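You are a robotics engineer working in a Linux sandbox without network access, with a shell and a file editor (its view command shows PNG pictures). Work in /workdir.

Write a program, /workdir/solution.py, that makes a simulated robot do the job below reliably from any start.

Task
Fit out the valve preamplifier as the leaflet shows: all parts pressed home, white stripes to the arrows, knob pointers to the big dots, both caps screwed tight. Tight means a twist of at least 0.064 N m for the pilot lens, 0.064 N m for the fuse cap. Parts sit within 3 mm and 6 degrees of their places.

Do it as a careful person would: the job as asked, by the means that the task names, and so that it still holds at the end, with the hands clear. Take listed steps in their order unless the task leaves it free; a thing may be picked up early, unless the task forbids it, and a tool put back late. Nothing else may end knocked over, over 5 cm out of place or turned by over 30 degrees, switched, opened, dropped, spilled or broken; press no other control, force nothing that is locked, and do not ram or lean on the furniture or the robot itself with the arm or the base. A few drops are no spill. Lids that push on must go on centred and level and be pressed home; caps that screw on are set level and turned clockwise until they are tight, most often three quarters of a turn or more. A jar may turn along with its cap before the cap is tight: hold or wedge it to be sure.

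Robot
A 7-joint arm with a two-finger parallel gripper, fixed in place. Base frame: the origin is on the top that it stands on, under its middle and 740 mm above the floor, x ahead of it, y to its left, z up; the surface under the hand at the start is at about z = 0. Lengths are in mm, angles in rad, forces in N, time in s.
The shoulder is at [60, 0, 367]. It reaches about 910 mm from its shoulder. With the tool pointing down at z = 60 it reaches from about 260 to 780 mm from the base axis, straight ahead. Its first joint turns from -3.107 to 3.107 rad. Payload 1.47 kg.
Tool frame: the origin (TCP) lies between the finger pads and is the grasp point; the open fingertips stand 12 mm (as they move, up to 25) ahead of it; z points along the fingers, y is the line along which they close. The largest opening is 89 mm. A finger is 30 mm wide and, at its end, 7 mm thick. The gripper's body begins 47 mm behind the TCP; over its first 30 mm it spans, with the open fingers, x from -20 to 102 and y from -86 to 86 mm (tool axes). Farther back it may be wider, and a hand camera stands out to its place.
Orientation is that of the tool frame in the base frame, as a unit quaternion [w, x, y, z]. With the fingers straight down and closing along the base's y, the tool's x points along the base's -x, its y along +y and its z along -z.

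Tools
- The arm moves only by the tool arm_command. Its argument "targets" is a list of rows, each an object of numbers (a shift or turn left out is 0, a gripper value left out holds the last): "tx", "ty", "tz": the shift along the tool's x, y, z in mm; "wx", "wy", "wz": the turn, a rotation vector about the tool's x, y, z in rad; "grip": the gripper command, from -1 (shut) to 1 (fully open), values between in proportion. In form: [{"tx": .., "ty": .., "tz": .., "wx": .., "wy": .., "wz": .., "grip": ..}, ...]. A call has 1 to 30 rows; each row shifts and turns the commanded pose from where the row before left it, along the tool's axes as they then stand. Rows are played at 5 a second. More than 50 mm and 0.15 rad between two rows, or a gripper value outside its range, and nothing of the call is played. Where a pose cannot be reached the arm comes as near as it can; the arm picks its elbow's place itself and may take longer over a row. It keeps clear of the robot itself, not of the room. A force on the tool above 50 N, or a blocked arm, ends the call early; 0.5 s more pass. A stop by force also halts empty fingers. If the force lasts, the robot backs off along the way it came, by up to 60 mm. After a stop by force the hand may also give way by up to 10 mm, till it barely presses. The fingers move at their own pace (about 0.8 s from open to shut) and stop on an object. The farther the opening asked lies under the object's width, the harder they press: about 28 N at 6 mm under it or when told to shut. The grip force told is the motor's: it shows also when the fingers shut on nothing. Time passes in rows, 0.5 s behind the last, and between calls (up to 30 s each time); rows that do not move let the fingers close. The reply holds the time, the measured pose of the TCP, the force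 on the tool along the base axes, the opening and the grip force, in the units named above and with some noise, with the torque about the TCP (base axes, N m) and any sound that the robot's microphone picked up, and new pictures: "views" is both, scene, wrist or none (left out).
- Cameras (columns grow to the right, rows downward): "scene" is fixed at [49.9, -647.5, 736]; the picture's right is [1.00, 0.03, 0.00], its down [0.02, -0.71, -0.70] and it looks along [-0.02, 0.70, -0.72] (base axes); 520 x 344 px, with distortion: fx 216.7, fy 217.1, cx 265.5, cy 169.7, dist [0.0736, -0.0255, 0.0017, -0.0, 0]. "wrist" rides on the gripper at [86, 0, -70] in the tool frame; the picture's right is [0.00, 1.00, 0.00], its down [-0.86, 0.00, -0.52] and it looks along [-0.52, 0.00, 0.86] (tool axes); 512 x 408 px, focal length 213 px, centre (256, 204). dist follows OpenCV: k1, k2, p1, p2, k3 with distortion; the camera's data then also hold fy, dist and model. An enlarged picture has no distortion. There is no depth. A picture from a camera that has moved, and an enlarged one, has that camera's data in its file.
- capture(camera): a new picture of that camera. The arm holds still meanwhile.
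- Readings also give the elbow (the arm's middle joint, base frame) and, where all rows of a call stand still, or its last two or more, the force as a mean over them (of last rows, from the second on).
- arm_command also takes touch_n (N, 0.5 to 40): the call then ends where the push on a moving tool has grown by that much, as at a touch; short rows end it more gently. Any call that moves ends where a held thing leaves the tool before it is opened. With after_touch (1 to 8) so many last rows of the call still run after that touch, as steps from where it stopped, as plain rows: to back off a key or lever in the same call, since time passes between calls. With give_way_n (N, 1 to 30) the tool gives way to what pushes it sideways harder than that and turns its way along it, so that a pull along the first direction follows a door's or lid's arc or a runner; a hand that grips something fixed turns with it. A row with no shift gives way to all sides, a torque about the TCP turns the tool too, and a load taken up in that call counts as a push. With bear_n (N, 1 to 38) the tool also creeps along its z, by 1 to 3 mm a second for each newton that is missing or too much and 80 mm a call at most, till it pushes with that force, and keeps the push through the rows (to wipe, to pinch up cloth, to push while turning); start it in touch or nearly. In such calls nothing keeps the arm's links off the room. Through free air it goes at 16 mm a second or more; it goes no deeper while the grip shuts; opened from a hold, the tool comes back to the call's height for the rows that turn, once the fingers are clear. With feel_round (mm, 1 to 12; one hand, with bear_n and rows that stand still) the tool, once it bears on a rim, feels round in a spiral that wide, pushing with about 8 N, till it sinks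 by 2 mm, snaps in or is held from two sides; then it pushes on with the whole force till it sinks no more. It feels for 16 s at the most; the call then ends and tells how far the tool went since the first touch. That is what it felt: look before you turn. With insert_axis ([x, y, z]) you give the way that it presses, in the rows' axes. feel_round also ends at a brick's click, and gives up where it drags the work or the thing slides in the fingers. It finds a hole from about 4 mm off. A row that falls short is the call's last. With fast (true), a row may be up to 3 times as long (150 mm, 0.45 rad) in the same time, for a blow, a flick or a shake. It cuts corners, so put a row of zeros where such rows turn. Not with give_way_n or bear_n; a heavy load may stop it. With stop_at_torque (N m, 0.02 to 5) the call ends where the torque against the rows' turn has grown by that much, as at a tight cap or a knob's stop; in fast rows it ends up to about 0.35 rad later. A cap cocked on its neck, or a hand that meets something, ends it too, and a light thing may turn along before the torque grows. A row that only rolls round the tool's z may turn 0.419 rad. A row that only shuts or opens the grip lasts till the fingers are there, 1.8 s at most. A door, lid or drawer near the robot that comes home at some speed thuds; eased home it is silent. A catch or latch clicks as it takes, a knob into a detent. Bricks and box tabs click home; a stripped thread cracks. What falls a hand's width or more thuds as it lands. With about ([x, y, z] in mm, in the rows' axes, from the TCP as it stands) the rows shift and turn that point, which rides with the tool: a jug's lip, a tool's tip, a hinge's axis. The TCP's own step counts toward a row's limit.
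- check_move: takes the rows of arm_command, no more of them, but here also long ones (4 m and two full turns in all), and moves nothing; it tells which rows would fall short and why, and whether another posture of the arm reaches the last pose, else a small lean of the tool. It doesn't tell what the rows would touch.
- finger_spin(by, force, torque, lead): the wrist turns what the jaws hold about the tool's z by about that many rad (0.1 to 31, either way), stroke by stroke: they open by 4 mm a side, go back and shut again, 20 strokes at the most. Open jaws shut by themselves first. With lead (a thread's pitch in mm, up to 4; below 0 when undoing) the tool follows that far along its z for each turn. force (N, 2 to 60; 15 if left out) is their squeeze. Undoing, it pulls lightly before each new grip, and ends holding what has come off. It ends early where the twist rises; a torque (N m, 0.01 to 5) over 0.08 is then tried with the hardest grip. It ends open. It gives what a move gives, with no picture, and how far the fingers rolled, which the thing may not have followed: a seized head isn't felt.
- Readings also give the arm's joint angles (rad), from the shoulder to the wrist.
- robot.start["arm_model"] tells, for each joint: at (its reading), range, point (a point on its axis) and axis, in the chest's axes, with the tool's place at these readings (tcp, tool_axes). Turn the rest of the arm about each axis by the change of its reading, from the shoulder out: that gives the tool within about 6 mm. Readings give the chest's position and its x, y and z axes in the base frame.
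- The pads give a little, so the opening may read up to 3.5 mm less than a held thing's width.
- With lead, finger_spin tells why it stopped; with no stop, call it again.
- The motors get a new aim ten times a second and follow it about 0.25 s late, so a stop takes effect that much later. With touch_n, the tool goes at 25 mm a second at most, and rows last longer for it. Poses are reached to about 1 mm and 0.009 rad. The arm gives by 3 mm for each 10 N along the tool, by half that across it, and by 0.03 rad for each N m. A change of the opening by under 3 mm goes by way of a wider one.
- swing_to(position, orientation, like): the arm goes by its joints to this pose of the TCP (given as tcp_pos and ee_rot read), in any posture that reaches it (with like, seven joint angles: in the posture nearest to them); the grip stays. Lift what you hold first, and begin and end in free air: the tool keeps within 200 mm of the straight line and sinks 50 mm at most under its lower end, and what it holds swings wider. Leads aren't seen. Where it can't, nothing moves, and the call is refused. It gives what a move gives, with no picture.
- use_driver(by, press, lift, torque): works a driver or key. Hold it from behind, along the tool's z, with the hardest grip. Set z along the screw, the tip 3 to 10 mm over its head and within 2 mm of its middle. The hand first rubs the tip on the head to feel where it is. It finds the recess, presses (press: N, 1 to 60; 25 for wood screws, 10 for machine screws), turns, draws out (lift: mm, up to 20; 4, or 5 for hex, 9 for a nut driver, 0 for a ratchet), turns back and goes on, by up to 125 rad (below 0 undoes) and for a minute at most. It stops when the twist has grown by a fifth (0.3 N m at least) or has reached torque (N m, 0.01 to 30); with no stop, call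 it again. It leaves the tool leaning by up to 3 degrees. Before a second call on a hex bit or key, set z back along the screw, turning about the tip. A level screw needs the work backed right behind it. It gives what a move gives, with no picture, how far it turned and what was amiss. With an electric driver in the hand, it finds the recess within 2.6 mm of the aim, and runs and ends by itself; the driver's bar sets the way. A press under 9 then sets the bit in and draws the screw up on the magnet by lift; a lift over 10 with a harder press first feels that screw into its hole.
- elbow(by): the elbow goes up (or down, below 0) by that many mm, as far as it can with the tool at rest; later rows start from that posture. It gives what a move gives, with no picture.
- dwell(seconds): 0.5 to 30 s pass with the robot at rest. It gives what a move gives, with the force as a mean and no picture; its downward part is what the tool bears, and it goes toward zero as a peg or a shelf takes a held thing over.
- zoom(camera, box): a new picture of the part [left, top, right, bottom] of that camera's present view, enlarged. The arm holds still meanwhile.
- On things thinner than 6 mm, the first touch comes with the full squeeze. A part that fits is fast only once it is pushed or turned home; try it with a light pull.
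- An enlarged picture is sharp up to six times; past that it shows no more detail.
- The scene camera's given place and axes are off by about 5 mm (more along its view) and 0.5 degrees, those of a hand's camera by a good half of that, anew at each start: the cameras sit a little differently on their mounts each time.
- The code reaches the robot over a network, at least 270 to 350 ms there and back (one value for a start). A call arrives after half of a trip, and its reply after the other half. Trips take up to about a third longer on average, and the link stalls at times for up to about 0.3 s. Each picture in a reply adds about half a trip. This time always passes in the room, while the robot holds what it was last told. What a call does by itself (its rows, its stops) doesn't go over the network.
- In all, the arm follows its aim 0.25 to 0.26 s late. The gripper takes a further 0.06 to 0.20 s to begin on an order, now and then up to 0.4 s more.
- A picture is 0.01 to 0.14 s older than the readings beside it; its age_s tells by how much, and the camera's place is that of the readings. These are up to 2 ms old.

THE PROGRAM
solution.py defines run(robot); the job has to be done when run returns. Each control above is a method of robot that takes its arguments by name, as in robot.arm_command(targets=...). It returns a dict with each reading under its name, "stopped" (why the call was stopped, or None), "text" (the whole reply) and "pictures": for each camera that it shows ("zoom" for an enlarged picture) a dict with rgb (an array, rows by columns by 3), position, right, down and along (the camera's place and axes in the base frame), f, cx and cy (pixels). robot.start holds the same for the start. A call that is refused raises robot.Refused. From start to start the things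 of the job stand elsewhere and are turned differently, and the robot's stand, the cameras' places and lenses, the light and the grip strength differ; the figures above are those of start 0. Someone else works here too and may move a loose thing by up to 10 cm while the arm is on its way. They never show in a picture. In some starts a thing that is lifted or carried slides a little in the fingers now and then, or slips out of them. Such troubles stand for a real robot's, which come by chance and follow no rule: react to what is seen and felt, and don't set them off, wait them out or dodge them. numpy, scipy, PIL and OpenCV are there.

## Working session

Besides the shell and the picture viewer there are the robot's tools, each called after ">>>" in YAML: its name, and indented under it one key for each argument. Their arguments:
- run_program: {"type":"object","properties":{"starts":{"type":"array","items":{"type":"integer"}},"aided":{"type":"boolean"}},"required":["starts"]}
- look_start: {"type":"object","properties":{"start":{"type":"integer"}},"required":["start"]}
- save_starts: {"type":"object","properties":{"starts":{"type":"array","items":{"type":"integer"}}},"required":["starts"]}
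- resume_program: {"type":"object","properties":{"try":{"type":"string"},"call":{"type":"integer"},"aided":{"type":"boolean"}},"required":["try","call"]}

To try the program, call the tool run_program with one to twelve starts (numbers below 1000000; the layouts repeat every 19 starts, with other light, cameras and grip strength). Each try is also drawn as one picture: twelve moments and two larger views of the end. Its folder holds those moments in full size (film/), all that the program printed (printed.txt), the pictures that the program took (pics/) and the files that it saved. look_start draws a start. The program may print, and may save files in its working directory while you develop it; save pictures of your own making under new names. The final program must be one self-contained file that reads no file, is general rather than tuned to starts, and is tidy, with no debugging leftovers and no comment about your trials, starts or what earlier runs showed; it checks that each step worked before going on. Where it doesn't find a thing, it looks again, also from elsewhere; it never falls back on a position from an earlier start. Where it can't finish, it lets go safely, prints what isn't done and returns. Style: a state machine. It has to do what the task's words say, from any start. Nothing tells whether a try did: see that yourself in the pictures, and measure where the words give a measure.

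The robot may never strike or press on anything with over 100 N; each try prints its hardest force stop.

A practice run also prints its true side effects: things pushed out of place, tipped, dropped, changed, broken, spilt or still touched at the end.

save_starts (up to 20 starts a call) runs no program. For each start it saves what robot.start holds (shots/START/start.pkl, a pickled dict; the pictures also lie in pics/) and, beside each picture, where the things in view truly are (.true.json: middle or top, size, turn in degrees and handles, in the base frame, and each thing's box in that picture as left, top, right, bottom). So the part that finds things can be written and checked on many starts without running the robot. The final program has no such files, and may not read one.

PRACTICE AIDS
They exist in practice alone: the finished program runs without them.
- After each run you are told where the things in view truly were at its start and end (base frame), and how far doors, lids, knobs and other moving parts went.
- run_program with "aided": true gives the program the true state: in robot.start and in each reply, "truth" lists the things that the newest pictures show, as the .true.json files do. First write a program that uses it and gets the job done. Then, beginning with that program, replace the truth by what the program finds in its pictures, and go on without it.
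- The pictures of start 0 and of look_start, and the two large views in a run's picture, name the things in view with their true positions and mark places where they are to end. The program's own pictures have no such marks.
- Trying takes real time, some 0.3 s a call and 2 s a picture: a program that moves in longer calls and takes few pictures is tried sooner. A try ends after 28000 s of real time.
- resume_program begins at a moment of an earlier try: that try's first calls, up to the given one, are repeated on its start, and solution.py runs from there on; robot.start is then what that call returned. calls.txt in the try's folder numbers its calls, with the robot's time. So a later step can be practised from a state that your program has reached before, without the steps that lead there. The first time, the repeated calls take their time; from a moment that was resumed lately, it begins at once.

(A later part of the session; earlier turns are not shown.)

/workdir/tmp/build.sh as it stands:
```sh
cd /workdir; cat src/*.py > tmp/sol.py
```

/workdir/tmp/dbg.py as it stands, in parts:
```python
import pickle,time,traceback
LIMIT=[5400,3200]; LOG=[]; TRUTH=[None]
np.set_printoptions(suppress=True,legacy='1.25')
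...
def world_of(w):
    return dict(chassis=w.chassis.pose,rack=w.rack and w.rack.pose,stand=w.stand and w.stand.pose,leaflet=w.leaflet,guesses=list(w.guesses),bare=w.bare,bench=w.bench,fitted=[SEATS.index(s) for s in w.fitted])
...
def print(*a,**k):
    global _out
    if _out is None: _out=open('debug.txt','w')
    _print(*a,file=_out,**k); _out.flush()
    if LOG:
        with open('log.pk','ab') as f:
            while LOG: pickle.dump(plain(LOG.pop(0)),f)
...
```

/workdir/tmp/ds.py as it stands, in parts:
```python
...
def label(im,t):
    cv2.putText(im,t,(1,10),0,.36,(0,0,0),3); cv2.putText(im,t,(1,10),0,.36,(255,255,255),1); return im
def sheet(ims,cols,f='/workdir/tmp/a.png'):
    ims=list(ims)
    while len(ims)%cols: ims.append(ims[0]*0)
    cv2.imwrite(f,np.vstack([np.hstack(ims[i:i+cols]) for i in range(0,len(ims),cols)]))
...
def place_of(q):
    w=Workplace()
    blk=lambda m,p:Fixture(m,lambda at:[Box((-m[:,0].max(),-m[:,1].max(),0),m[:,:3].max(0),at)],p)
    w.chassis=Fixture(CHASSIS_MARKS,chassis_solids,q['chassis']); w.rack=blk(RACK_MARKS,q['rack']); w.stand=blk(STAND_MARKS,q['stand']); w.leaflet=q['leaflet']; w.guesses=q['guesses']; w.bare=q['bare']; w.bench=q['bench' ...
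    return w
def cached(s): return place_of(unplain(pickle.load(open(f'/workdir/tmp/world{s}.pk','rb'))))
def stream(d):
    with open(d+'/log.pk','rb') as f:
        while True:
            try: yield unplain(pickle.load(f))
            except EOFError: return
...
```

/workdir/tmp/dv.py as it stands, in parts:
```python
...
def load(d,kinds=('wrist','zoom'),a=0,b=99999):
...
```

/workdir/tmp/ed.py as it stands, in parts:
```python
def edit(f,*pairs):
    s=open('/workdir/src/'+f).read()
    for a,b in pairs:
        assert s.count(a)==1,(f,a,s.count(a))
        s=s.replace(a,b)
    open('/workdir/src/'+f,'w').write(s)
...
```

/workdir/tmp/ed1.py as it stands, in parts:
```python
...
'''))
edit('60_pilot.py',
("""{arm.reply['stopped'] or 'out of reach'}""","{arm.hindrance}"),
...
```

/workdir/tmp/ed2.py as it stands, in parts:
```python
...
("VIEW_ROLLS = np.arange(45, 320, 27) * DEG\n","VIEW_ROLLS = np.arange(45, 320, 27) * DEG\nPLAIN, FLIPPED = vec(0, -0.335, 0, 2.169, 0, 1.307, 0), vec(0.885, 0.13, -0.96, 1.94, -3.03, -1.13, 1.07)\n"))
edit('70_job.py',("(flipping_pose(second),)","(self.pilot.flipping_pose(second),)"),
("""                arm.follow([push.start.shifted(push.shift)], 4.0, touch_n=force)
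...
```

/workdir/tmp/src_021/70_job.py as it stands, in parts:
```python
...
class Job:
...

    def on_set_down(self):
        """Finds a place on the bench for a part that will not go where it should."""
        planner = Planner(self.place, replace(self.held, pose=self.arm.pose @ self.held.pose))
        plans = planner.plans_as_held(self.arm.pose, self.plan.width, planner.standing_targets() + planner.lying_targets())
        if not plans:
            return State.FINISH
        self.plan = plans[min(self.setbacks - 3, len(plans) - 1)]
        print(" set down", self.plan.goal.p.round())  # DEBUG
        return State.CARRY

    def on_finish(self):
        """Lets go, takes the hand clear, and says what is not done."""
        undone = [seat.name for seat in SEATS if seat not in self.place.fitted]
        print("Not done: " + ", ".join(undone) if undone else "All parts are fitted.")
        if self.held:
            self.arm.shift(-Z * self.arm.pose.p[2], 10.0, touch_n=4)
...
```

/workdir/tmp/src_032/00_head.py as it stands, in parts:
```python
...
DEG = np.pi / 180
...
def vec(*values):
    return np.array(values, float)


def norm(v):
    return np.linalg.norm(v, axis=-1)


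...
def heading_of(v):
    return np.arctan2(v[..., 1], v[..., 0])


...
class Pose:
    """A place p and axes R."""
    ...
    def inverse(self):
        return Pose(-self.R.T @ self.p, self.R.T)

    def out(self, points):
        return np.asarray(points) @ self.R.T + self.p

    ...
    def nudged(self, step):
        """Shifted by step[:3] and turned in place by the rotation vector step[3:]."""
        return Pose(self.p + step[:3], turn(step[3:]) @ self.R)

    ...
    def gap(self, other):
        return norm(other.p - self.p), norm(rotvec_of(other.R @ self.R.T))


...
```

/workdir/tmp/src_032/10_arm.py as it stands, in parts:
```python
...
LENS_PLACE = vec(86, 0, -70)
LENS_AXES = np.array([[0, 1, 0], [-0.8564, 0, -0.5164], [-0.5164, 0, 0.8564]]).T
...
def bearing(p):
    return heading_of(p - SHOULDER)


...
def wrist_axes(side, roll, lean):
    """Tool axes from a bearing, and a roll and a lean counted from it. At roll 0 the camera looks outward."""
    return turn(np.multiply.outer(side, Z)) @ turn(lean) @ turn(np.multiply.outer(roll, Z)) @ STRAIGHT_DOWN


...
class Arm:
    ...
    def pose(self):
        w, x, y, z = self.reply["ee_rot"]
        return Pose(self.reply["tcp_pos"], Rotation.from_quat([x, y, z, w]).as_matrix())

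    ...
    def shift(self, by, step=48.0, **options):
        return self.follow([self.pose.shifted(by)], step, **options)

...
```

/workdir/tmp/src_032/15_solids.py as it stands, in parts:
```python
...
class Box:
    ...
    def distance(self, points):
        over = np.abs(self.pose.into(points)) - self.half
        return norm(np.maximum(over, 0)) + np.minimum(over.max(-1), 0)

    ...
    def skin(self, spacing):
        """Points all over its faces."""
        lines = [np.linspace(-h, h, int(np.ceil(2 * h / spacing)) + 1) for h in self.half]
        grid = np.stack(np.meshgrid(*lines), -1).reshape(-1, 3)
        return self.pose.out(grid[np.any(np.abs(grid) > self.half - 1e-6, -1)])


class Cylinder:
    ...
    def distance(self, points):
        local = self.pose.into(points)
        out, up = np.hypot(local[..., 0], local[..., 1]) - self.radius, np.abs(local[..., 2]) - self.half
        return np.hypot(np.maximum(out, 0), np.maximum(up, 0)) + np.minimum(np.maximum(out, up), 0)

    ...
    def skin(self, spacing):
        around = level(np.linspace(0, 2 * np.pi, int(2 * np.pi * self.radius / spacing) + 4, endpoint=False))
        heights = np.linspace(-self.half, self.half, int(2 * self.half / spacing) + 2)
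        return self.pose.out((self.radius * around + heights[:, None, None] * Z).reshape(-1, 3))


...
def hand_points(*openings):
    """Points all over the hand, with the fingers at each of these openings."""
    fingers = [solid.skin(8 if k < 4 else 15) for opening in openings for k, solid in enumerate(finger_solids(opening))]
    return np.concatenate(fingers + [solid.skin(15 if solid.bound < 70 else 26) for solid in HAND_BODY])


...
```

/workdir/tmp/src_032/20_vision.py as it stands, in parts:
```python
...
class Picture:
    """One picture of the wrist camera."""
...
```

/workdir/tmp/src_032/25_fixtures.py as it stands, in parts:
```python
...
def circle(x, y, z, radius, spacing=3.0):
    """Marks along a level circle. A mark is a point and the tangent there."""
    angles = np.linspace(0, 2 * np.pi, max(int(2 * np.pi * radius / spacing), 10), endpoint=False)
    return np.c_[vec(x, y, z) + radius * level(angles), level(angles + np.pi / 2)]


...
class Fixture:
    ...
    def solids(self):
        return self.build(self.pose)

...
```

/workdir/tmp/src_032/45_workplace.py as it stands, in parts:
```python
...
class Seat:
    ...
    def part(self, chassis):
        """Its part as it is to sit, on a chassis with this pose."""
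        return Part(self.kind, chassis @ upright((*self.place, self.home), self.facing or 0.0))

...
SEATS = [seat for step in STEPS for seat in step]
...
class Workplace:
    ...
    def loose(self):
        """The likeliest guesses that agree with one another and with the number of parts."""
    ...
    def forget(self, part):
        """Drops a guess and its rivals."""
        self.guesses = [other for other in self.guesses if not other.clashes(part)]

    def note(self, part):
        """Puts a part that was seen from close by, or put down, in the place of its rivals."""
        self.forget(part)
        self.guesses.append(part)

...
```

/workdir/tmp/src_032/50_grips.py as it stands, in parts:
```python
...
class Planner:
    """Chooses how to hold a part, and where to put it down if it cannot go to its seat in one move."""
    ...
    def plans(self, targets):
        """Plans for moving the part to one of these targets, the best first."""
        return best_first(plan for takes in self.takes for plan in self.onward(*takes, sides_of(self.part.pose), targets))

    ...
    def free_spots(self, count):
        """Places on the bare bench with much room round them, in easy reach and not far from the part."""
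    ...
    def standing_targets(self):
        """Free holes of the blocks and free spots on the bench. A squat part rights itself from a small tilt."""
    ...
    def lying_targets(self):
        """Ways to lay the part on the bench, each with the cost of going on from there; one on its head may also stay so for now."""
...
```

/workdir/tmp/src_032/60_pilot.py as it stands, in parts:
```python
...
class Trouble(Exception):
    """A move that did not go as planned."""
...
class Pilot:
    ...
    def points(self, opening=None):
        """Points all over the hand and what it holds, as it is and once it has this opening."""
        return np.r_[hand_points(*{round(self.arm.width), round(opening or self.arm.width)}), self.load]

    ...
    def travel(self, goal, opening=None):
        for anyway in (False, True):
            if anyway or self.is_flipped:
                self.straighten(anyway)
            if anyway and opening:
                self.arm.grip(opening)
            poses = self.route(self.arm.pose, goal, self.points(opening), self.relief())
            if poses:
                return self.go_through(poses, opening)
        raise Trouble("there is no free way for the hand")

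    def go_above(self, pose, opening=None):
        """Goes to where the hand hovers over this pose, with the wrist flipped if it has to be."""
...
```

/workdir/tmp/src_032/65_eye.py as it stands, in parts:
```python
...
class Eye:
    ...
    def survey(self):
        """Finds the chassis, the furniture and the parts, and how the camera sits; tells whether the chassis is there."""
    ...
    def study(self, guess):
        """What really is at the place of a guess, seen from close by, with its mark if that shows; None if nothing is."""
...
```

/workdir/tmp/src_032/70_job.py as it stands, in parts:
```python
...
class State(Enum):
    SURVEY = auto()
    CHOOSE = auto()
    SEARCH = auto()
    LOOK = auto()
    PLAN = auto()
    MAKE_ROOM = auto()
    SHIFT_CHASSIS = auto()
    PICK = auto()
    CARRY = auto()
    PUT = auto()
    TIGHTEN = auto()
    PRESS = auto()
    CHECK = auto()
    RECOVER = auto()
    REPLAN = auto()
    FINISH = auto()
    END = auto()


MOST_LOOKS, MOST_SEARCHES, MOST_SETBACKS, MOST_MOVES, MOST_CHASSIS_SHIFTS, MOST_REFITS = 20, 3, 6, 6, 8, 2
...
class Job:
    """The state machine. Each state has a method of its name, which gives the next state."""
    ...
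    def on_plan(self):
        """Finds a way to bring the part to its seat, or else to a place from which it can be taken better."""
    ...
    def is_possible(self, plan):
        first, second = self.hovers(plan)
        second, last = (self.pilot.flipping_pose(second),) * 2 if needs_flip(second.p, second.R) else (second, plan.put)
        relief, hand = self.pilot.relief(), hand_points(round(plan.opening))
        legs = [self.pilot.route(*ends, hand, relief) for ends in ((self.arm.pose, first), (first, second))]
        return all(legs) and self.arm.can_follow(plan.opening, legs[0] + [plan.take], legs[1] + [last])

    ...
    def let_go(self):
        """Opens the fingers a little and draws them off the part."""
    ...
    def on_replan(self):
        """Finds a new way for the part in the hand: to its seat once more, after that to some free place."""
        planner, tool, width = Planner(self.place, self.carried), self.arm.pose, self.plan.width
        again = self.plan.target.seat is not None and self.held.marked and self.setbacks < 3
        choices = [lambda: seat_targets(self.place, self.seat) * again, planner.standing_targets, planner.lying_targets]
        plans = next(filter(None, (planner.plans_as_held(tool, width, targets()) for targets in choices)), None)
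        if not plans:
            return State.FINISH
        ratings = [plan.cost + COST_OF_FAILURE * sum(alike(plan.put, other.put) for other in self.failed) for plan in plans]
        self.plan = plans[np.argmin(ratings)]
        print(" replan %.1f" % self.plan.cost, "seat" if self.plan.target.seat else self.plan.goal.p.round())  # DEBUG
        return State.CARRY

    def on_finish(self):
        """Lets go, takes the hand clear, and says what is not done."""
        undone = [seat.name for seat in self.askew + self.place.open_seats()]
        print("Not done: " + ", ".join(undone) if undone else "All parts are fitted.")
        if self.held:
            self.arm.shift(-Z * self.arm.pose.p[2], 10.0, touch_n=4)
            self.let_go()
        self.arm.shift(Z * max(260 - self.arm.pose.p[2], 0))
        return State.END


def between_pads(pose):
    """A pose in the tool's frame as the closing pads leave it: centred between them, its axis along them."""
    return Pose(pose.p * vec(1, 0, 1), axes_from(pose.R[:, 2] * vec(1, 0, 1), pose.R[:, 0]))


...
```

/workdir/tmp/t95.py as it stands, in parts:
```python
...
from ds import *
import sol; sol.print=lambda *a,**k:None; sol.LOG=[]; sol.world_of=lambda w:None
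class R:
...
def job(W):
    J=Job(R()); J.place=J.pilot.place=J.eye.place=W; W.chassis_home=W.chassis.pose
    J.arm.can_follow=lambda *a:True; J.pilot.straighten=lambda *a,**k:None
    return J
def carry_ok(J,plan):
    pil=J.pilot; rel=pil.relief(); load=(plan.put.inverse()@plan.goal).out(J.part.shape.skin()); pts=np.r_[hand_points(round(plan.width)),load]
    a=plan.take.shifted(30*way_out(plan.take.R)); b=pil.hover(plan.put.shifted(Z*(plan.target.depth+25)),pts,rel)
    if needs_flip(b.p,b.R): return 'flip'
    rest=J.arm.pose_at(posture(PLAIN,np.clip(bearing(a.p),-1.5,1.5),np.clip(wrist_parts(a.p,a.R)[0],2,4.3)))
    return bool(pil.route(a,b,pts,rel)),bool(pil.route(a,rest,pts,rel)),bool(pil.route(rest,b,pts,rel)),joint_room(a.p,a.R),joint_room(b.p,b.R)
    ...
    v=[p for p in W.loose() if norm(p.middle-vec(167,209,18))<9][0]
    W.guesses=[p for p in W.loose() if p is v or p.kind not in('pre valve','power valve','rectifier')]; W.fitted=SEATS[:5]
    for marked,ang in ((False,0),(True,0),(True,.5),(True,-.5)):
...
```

```bash
cd /workdir/tmp; python3 - <<'E'
from ed import *
edit('70_job.py',
('''    REPLAN = auto()
''','''    REPLAN = auto()
    SET_DOWN = auto()
'''),
('''        if not plans:
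            return State.FINISH
''','''        if not plans or self.setbacks >= MOST_SETBACKS - 1:
            return State.SET_DOWN
'''),
('''    def on_finish(self):''','''    def on_set_down(self):
        """Lowers the part in the hand, just as it is held, onto a free spot, to take it anew from there."""
        for spot in Planner(self.place, self.carried).free_spots(1):
            self.pilot.go_above(Pose(spot, wrist_axes(bearing(spot), np.pi, 0 * Z)))
        self.abandon()
        return State.CHOOSE

    def abandon(self):
        """Lowers the part in the hand till it touches something, and leaves it there."""
        for _ in range(2):
            self.arm.shift(-Z * self.arm.pose.p[2], 5.0, touch_n=4)
        self.place.note(replace(self.carried, fallen=True))
        self.let_go()

    def on_finish(self):'''),
('''            self.arm.shift(-Z * self.arm.pose.p[2], 10.0, touch_n=4)
            self.let_go()
        self.arm.shift(Z * max''','''            self.abandon()
        self.arm.shift(Z * max'''))
edit('60_pilot.py',
('''        raise Trouble("there is no free way for the hand")''','''        LOG.append(("noway", world_of(self.place), self.arm.pose, goal, self.points(opening), self.place.in_hand))  # DEBUG
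        raise Trouble("there is no free way for the hand")'''))
E
cd ..; sed 's/LIMIT=\[5400,3200\]/LIMIT=[5400,760]/' tmp/dbg.py > tmp/dbg2.py; sh tmp/mk.sh tmp/dbg2.py
```

```text
(no output)
```

>>> run_program:
  starts: [293]

```text
start 293: the program ran to its end; ended at 761 s after 462 calls; force stops 0; side effects: amp shield is still touched; picture: runs/033_start293/film.png
truly, at the start (base frame, mm): preamplifier chassis middle [462.0, -146.0, 56.0], turned -135.0 degrees; short glass valve middle [445.0, 183.0, 39.0], turned -122.0 degrees; short glass valve middle [167.0, 209.0, 18.0], turned 54.0 degrees; short glass valve middle [278.0, -98.0, 39.0], turned 118.0 degrees; tall glass valve middle [352.0, 3.0, 19.0], turned 100.0 degrees; tall glass valve middle [209.0, -10.0, 19.0], turned -171.0 degrees; rectifier glass valve middle [249.0, -213.0, 47.0], turned -133.0 degrees; input transformer middle [366.0, 236.0, 35.0], turned 129.0 degrees; output transformer middle [399.0, 43.0, 35.0], turned 146.0 degrees; valve shield middle [796.0, -231.0, 43.0], turned 19.0 degrees; valve shield middle [699.0, -412.0, 43.0], turned 118.0 degrees; valve shield middle [673.0, -146.0, 43.0], turned -10.0 degrees; pointer knob middle [603.0, -195.0, 10.0], turned 124.0 degrees; pointer knob middle [742.0, -194.0, 10.0], turned 81.0 degrees; pointer knob middle [722.0, -94.0, 10.0], turned -123.0 degrees; pointer knob middle [621.0, -267.0, 10.0], turned -112.0 degrees
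truly, at the end (base frame, mm): preamplifier chassis middle [461.0, -146.0, 56.0], turned -135.0 degrees; short glass valve middle [511.0, -105.0, 95.0], turned -134.0 degrees; short glass valve middle [421.0, -196.0, 95.0], turned -137.0 degrees; short glass valve middle [466.0, -150.0, 95.0], turned -137.0 degrees; tall glass valve middle [553.0, -153.0, 109.0], turned -136.0 degrees; tall glass valve middle [601.0, -104.0, 109.0], turned -136.0 degrees; rectifier glass valve middle [506.0, -201.0, 103.0], turned -133.0 degrees; input transformer middle [366.0, 236.0, 35.0], turned 129.0 degrees; output transformer middle [399.0, 43.0, 35.0], turned 146.0 degrees; valve shield middle [466.0, -150.0, 97.0], turned 158.0 degrees; valve shield middle [699.0, -412.0, 43.0], turned 118.0 degrees; valve shield middle [511.0, -105.0, 97.0], turned 78.0 degrees; pointer knob middle [603.0, -195.0, 10.0], turned 124.0 degrees; pointer knob middle [742.0, -194.0, 10.0], turned 81.0 degrees; pointer knob middle [722.0, -94.0, 10.0], turned -123.0 degrees; pointer knob middle [621.0, -267.0, 10.0], turned -112.0 degrees
rol)(**arguments)
                 ~~~~~~~~~~~~~~~~~~~~~~~~~~~~^^^^^^^^^^^^^
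  File "solution.py", line 2658, in f
    if time.time()-s.t0>LIMIT[0] or s.t>LIMIT[1]: raise RuntimeError('watchdog')
                                                  ^^^^^^^^^^^^^^^^^^^^^^^^^^^^^^
RuntimeError: watchdog

fitted 8 t 760.8 cpu 94 MB 237
```

```bash
cd /workdir; awk '/== right pre valve/,/== left shield/' runs/033_start293/debug.txt | sed -E 's/straighten \[[^]]*\] -> \[[^]]*\]//; s/ +/ /g' | grep -v "^ *$" | cut -c1-210; grep survey runs/033_start293/debug.txt
```

```text
== right pre valve t 472
 identify pre valve [167. 209. 20.] 0.30: [('pre valve', '0.24', '0.76'), ('pre valve', '0.24', '0.75'), ('pre valve', '0.22', '0.65'), ('pre valve', '0.21', '0.50'), ('fuse cap', '0.15', '0.41')]
 study pre valve [167.3 209.4 18.6] [-0.77 0.62 -0.13] mark 0.76 views 2 
 plan 4.4 [417. 392. 16.] slant 105 gap 7.0 w 31.6
 still there: share 0.65 moved [ 0.5 -0.3 0.1] mark 0.1 0.48
 take miss [ 0.1 -0.8 -0.6] width 32.0 force [-0.7 -0.1 1.2] 28.6
 in hand: 0.65/0.65 [0. 0. 0.] share 0.67 moved [ 0.1 -0. 0.1] 0.0 mark 0.0 0.00 
 trim [ 0.8 -0.3] [-0.2 -0.7] [-0.4 0.5] [-0.5 0.3] [-0.2 -0.6] put [0.8 0.4 0.4] [-0.1 0.1 0. ] False
== right pre valve t 532
 identify pre valve [427. 355. 16.] 0.24: [('pre valve', '0.39', '0.71'), ('pre valve', '0.39', '0.64'), ('pre valve', '0.37', '0.67'), ('pre valve', '0.28', '0.55'), ('fuse cap', '0.16', '0.36')]
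 study pre valve [426.4 353.7 15.7] [ 0.24 -0.97 -0.04] mark 0.86 views 2 
 plan 2.6 [271. 207. 7.] slant 60 gap 7.0 w 28
 still there: share 0.64 moved [ 0.2 -0.3 -1.2] mark 1.5 0.77
 take miss [ 0.2 0.3 -1. ] width 27.8 force [-0.3 -0.7 -0.2] 27.4
 fixture 0.84 [-0.2 -1.3 -0. ] found again False [ 0.1 0.1 -0. ] 0.1
 in hand: 0.53/0.51 [0. 2. 0.05] share 0.59 moved [0. 0. 0.2] 0.1 mark 3.3 0.61 
 trim [-1.2 0.2] [0.1 0.3] [0.1 0.3] [0.1 0.3] [0.1 0.3] put [ 0.6 -0.7 0.7] [-0.2 0.7 0.8] False
== right pre valve t 597
 identify pre valve [271. 207. 45.] 0.39: [('pre valve', '0.35', '0.71'), ('pre valve', '0.35', '0.71'), ('pre valve', '0.14', '0.35')]
 study pre valve [271.7 206. 45.1] [0. 0. 1.] mark 0.51 views 3 
 plan 0.3 seat slant 0 gap 7.0 w 28
 still there: share 0.77 moved [0.1 0.1 0. ] mark 0.5 0.51
 take miss [ 0.3 -0.5 0.1] width 28.0 force [ 0. -1.4 -0.2] 27.7
 fixture 0.94 [0.3 0.4 0. ] in hand: 0.60/0.60 [1. 2. 0.] share 0.67 moved [-0.1 -0. -0.1] 0.0 mark 1.3 0.60 
 trim [ 0.3 -0.6] [-0.3 0.4] [ 0.4 -0.2] [ 0.4 -0.2] [-1.2 0.1] put [0.1 0. 0.3] [-0.4 -0.7 0.9] True
 seated: share 0.92 [0.1 0.3 0.5] mark 1.5 0.46 
== left shield t 644
survey [ 462.1 -147.4   -0. ] -134.9 19 [-2.663  1.    -1.974 -0.004 -0.001 -0.001]
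```

```bash
cd /workdir; export OMP_NUM_THREADS=1; nproc; cat > tmp/t96.py <<'E'
from t95 import *
rng=np.random.default_rng(int(sys.argv[1]))
for r in stream('runs/033_start293'):
    if r[0]=='world': W=place_of(r[1])
    if r[0]=='hover' and norm(r[1].middle-vec(167,209,18))<9: v=r[1]
J=job(W); W.guesses=[p for p in W.guesses if p.kind not in('pre valve','power valve','rectifier')]; W.fitted=SEATS[:5]
for k in range(5):
    J.part=replace(v,pose=v.pose.nudged(rng.normal(size=6)*vec(.6,.6,.6,.02,.02,.02))); W.note(J.part); J.seat=SEATS[5]
    s=J.on_plan(); p=J.plan
    if not p: print(s); continue
    W.forget(J.part); W.in_hand='pre valve'; oks=[]
    for j in range(8):
        d=Pose().nudged(rng.normal(size=6)*vec(.7,.7,.7,.005,.005,.005)*(j>0))
        oks.append(int(any(carry_ok(J,replace(p,put=p.put@d))[0:3:2])))
    held=between_pads(p.take.inverse()@J.part.pose)
    print('%.1f'%p.cost,p.put.p,p.put.R[:,2],oks,carry_ok(J,p)[4],'gap',np.round((p.goal@held.inverse()).gap(p.put),2)); W.in_hand=None
E
cd /workdir; for i in 1 2 3; do PYTHONPATH=tmp timeout 500 python3 tmp/t96.py $i > tmp/o$i.txt 2>&1 & done; wait; cat tmp/o[123].txt | cut -c1-200
```

```text
1
Traceback (most recent call last):
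  File "/workdir/tmp/t96.py", line 1, in <module>
    from t95 import *
  File "/workdir/tmp/t95.py", line 2, in <module>
    from ds import *
  File "/workdir/tmp/ds.py", line 2, in <module>
    from dv import load, truth
  File "/workdir/tmp/dv.py", line 1, in <module>
    import cv2,glob,json,numpy as np,os
ModuleNotFoundError: No module named 'cv2'
Traceback (most recent call last):
  File "/workdir/tmp/t96.py", line 1, in <module>
    from t95 import *
  File "/workdir/tmp/t95.py", line 2, in <module>
    from ds import *
  File "/workdir/tmp/ds.py", line 2, in <module>
    from dv import load, truth
  File "/workdir/tmp/dv.py", line 1, in <module>
    import cv2,glob,json,numpy as np,os
ModuleNotFoundError: No module named 'cv2'
Traceback (most recent call last):
  File "/workdir/tmp/t96.py", line 1, in <module>
    from t95 import *
  File "/workdir/tmp/t95.py", line 2, in <module>
    from ds import *
  File "/workdir/tmp/ds.py", line 2, in <module>
    from dv import load, truth
  File "/workdir/tmp/dv.py", line 1, in <module>
    import cv2,glob,json,numpy as np,os
ModuleNotFoundError: No module named 'cv2'
```

```bash
cd /workdir; export OMP_NUM_THREADS=1; for i in 1 2 3; do timeout 180 python3 tmp/t96.py $i 2>&1 | tail -6 | cut -c1-200; done
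```

```text
4.3 [420.87 377.36  33.84] [ 0.06 -0.25 -0.97] [1, 1, 1, 1, 1, 1, 1, 1] [3.14 7.08 7.77 3.48 1.1  1.28] gap [0. 0.]
4.4 [416.99 379.9   33.57] [ 0.23 -0.21 -0.95] [1, 1, 1, 1, 1, 1, 1, 1] [3.69 6.53 7.13 3.96 1.04 1.13] gap [0. 0.]
4.3 [420.87 377.36  33.84] [ 0.06 -0.25 -0.97] [1, 1, 1, 1, 1, 1, 1, 1] [3.14 7.08 7.77 3.48 1.1  1.28] gap [0. 0.]
4.1 [445.42 351.13  34.48] [ 0.  0. -1.] [1, 1, 1, 1, 1, 1, 1, 1] [3.93 6.29 7.03 2.96 1.39 1.07] gap [0. 0.]
4.4 [416.99 379.9   33.57] [ 0.23 -0.21 -0.95] [1, 1, 1, 1, 1, 1, 1, 1] [3.69 6.53 7.13 3.96 1.04 1.13] gap [0. 0.]
4.3 [420.87 377.36  33.84] [ 0.06 -0.25 -0.97] [1, 1, 1, 1, 1, 1, 1, 1] [3.14 7.08 7.77 3.48 1.1  1.28] gap [0. 0.]
4.1 [445.42 351.13  34.48] [ 0.  0. -1.] [1, 1, 1, 1, 1, 1, 1, 1] [3.93 6.29 7.03 2.96 1.39 1.07] gap [0. 0.]
4.3 [420.87 377.36  33.84] [ 0.06 -0.25 -0.97] [1, 1, 1, 1, 1, 1, 1, 1] [3.14 7.08 7.77 3.48 1.1  1.28] gap [0. 0.]
4.4 [416.99 379.9   33.57] [ 0.23 -0.21 -0.95] [1, 1, 1, 1, 1, 1, 1, 1] [3.69 6.53 7.13 3.96 1.04 1.13] gap [0. 0.]
4.2 [448.71 350.2   34.48] [ 0. -0. -1.] [1, 1, 1, 1, 1, 1, 1, 1] [3.89 6.33 7.06 1.1  1.39 1.07] gap [0. 0.]
4.3 [420.87 377.36  33.84] [ 0.06 -0.25 -0.97] [1, 1, 1, 1, 1, 1, 1, 1] [3.14 7.08 7.77 3.48 1.1  1.28] gap [0. 0.]
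4.4 [416.99 379.9   33.57] [ 0.23 -0.21 -0.95] [1, 1, 1, 1, 1, 1, 1, 1] [3.69 6.53 7.13 3.96 1.04 1.13] gap [0. 0.]
4.2 [448.71 350.2   34.48] [ 0. -0. -1.] [1, 1, 1, 1, 1, 1, 1, 1] [3.89 6.33 7.06 1.1  1.39 1.07] gap [0. 0.]
4.4 [416.99 379.9   33.57] [ 0.23 -0.21 -0.95] [1, 1, 1, 1, 1, 1, 1, 1] [3.69 6.53 7.13 3.96 1.04 1.13] gap [0. 0.]
4.4 [416.99 379.9   33.57] [ 0.23 -0.21 -0.95] [1, 1, 1, 1, 1, 1, 1, 1] [3.69 6.53 7.13 3.96 1.04 1.13] gap [0. 0.]
```

```bash
cd /workdir; export OMP_NUM_THREADS=1; cat > tmp/t97.py <<'E'
from t95 import *
import json
fs=sorted(glob.glob('runs/032_start293/pics/*zoom.png'))
J=Job(R()); L=J.pilot.lens
def pic(f,w=88.7): return Picture(dict(json.load(open(f[:-3]+'json')),rgb=cv2.imread(f)[:,:,::-1]),L,w)
it=iter(fs[38:44]+fs[-3:-1]); J.pilot.sweep=lambda r:[pic(f) for f in fs[:38]]; J.pilot.view=lambda *a:pic(next(it))
J.eye.survey(); W=J.place; print(W.chassis.pose.p,W.leaflet and (W.leaflet.p,heading_of(W.leaflet.R[:,0])/DEG),W.rack.pose.p)
v=[p for p in W.guesses if norm(p.middle-vec(167,209,18))<9 and p.kind=='pre valve'][0]
W.guesses=[p for p in W.guesses if p is v or p.kind not in('pre valve','power valve','rectifier')]; W.fitted=SEATS[:5]
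v=J.eye.study(v); W.note(v); print(v.middle,v.axis,v.marked)
E_=J.eye; J=job(W); J.part=v; J.seat=SEATS[5]; J.on_plan(); p=J.plan
print(Planner(W,v).free_spots(2))
W.forget(v); W.in_hand='pre valve'
print('%.1f'%p.cost,p.take.p,p.take.R[:,2],p.put.p,p.put.R[:,2],carry_ok(J,p))
rng=np.random.default_rng(0); print([int(any(carry_ok(J,replace(p,put=p.put@Pose().nudged(rng.normal(size=6)*vec(.7,.7,.7,.005,.005,.005))))[0:3:2])) for j in range(12)])
pts=p.put.out(hand_points(round(p.width))); print(sorted((round(s.distance(pts).min()),s.pose.p.round().tolist()) for s in W.solids())[:3])
for r in stream('runs/033_start293'):
    if r[0]=='world': l=r[1]['leaflet']; print(l.p,heading_of(l.R[:,0])/DEG); break
E
timeout 500 python3 tmp/t97.py 2>&1 | tail -12 | cut -c1-400
```

```text
[ 462.14 -147.45   -0.  ] (array([632.41,  51.23,   0.  ]), -44.83865563796364) [272.14 115.84   0.  ]
Traceback (most recent call last):
  File "/workdir/tmp/t97.py", line 10, in <module>
    v=J.eye.study(v); W.note(v); print(v.middle,v.axis,v.marked)
  File "/workdir/tmp/sol.py", line 2068, in study
    print(" study", part.kind, part.middle.round(1), part.axis.round(2), "mark %.2f views %d" % (clearness, len(pictures)), off_truth(part))  # DEBUG
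                                                                                                                            ^^^^^^^^^
NameError: name 'off_truth' is not defined
```

```bash
cd /workdir; export OMP_NUM_THREADS=1; sed -i 's/sol.LOG=\[\];/sol.LOG=[]; sol.off_truth=lambda p:0; sol.TRUTH=[0];/' tmp/t95.py; timeout 500 python3 tmp/t97.py 2>&1 | tail -12 | cut -c1-400
```

```text
[ 462.14 -147.45   -0.  ] (array([632.41,  51.23,   0.  ]), -44.83865563796364) [272.14 115.84   0.  ]
[166.99 208.94  17.41] [-0.77  0.63 -0.13] True
[array([198.15, 356.62,   0.  ]), array([426.15, 356.62,   0.  ])]
4.4 [189.45 198.53  37.67] [-0.32 -0.17 -0.93] [417.   379.95  33.57] [ 0.23 -0.21 -0.95] (True, True, True, array([7.68, 2.54, 3.15, 2.31, 0.98, 1.12]), array([3.69, 6.53, 7.13, 3.96, 1.04, 1.13]))
[1, 1, 1, 1, 1, 1, 1, 1, 1, 1, 1, 1]
[(43, [842.0, 262.0, 750.0]), (97, [366.0, 236.0, 35.0]), (131, [683.0, 102.0, 121.0])]
[632.29  51.11   0.  ] -44.860846099498765
```

```bash
cd /workdir; export OMP_NUM_THREADS=1; cat >> tmp/t97.py <<'E'
W.note(v); W.in_hand=None; pl=Planner(W,v); plans=pl.plans(pl.lying_targets())+pl.plans(pl.standing_targets())
poss=[J.is_possible(p) for p in plans]; W.forget(v); W.in_hand='pre valve'
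for p,ok in zip(plans,poss): print('%.1f'%p.cost,ok,p.take.p,p.take.R[:,2],p.put.p,p.put.R[:,2],carry_ok(J,p)[:3],carry_ok(J,p)[4].min().round(2),[int(any(carry_ok(J,replace(p,put=p.put@Pose().nudged(rng.normal(size=6)*vec(.7,.7,.7,.005,.005,.005))))[0:3:2])) for j in range(6)])
h=pic(fs[-1]).told@Pose(LENS_PLACE,LENS_AXES).inverse(); print('hover was',h.p,h.R[:,2])
E
timeout 500 python3 tmp/t97.py 2>&1 | tail -n +8 | cut -c1-250; cat > tmp/t98.py <<'E'
from t95 import *
ims=[]
for s in range(19,38):
    W=cached(s); c=W.chart
    im=np.dstack([np.clip(W.bare,0,1)*200+40*W.bench]*3).astype(np.uint8); im[...,0]=np.where(W.bench,np.maximum(im[...,0],160),im[...,0])
    px=lambda p:tuple(((p-c.corner)[:2]/c.cell).astype(int).tolist())
    for so in W.solids():
        if so.bound<900: cv2.polylines(im,[cv2.convexHull(np.array([px(q) for q in so.skin(20)]))],True,(0,160,0),1)
    for p in W.loose():
        for q in Planner(W,p).free_spots(2): cv2.circle(im,px(q),2,(0,0,255),-1)
    im=cv2.resize(im[::-1][20:-20,20:-20],(256,256),interpolation=cv2.INTER_AREA); label(im,str(s%19)); ims.append(im)
sheet(ims,5)
E
python3 tmp/t98.py
```

```text
4.4 True [189.45 198.53  37.67] [-0.32 -0.17 -0.93] [417.   379.95  33.57] [ 0.23 -0.21 -0.95] (True, True, True) 1.04 [1, 1, 1, 1, 1, 1]
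4.4 True [189.45 198.53  37.67] [-0.32 -0.17 -0.93] [185.   377.96  33.57] [ 0.03 -0.31 -0.95] (True, True, True) 1.04 [1, 1, 1, 1, 1, 1]
4.4 True [189.45 198.53  37.67] [-0.32 -0.17 -0.93] [222.73 360.44  33.84] [-0.26 -0.04 -0.97] (True, True, True) 1.09 [1, 1, 1, 1, 1, 1]
4.4 True [189.45 198.53  37.67] [-0.32 -0.17 -0.93] [185.   377.96  33.57] [ 0.03 -0.31 -0.95] (True, True, True) 0.79 [1, 1, 1, 1, 1, 1]
4.4 True [189.45 198.53  37.67] [-0.32 -0.17 -0.93] [222.25 363.53  33.57] [-0.23 -0.21 -0.95] (True, True, True) 0.79 [1, 1, 1, 1, 1, 1]
4.5 True [189.45 198.53  37.67] [-0.32 -0.17 -0.93] [450.09 349.87  33.84] [-0.25  0.07 -0.97] (True, True, True) 0.59 [1, 1, 1, 1, 1, 1]
4.5 True [189.45 198.53  37.67] [-0.32 -0.17 -0.93] [173.77 362.41  33.57] [ 0.24 -0.19 -0.95] (True, True, True) 1.04 [1, 1, 1, 1, 1, 1]
4.5 True [189.45 198.53  37.67] [-0.32 -0.17 -0.93] [173.77 362.41  33.57] [ 0.24 -0.19 -0.95] (True, True, True) 1.04 [1, 1, 1, 1, 1, 1]
hover was [198.04 208.58  75.07] [-0.29 -0.2  -0.94]
```

View /workdir/tmp/a.png

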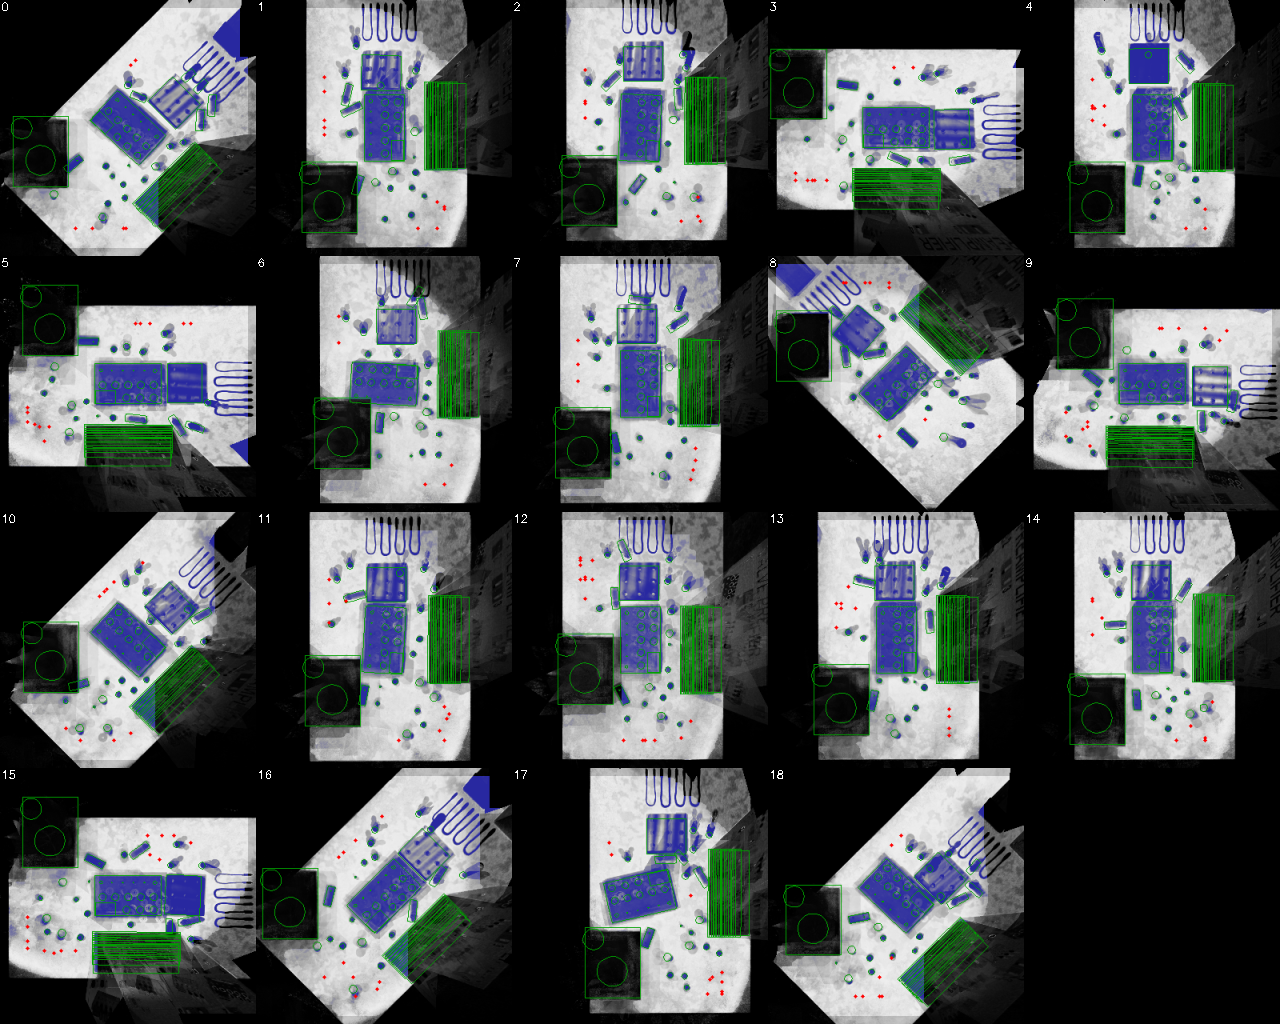

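```bash
cd /workdir; ls; wc -l src/*.py; cat tmp/final.sh
```

```text
pics
runs
shots
solution.py
src
start0
tmp
   131 src/00_head.py
   211 src/10_arm.py
   144 src/15_solids.py
   202 src/20_vision.py
   217 src/25_fixtures.py
   150 src/30_parts.py
   205 src/35_finding.py
   173 src/45_workplace.py
   258 src/50_grips.py
    78 src/55_pushes.py
   200 src/60_pilot.py
   196 src/65_eye.py
   462 src/70_job.py
  2627 total
cd /workdir; sh tmp/build.sh; grep -v "# DEBUG" tmp/sol.py > solution.py
python3 tmp/wrap.py
```

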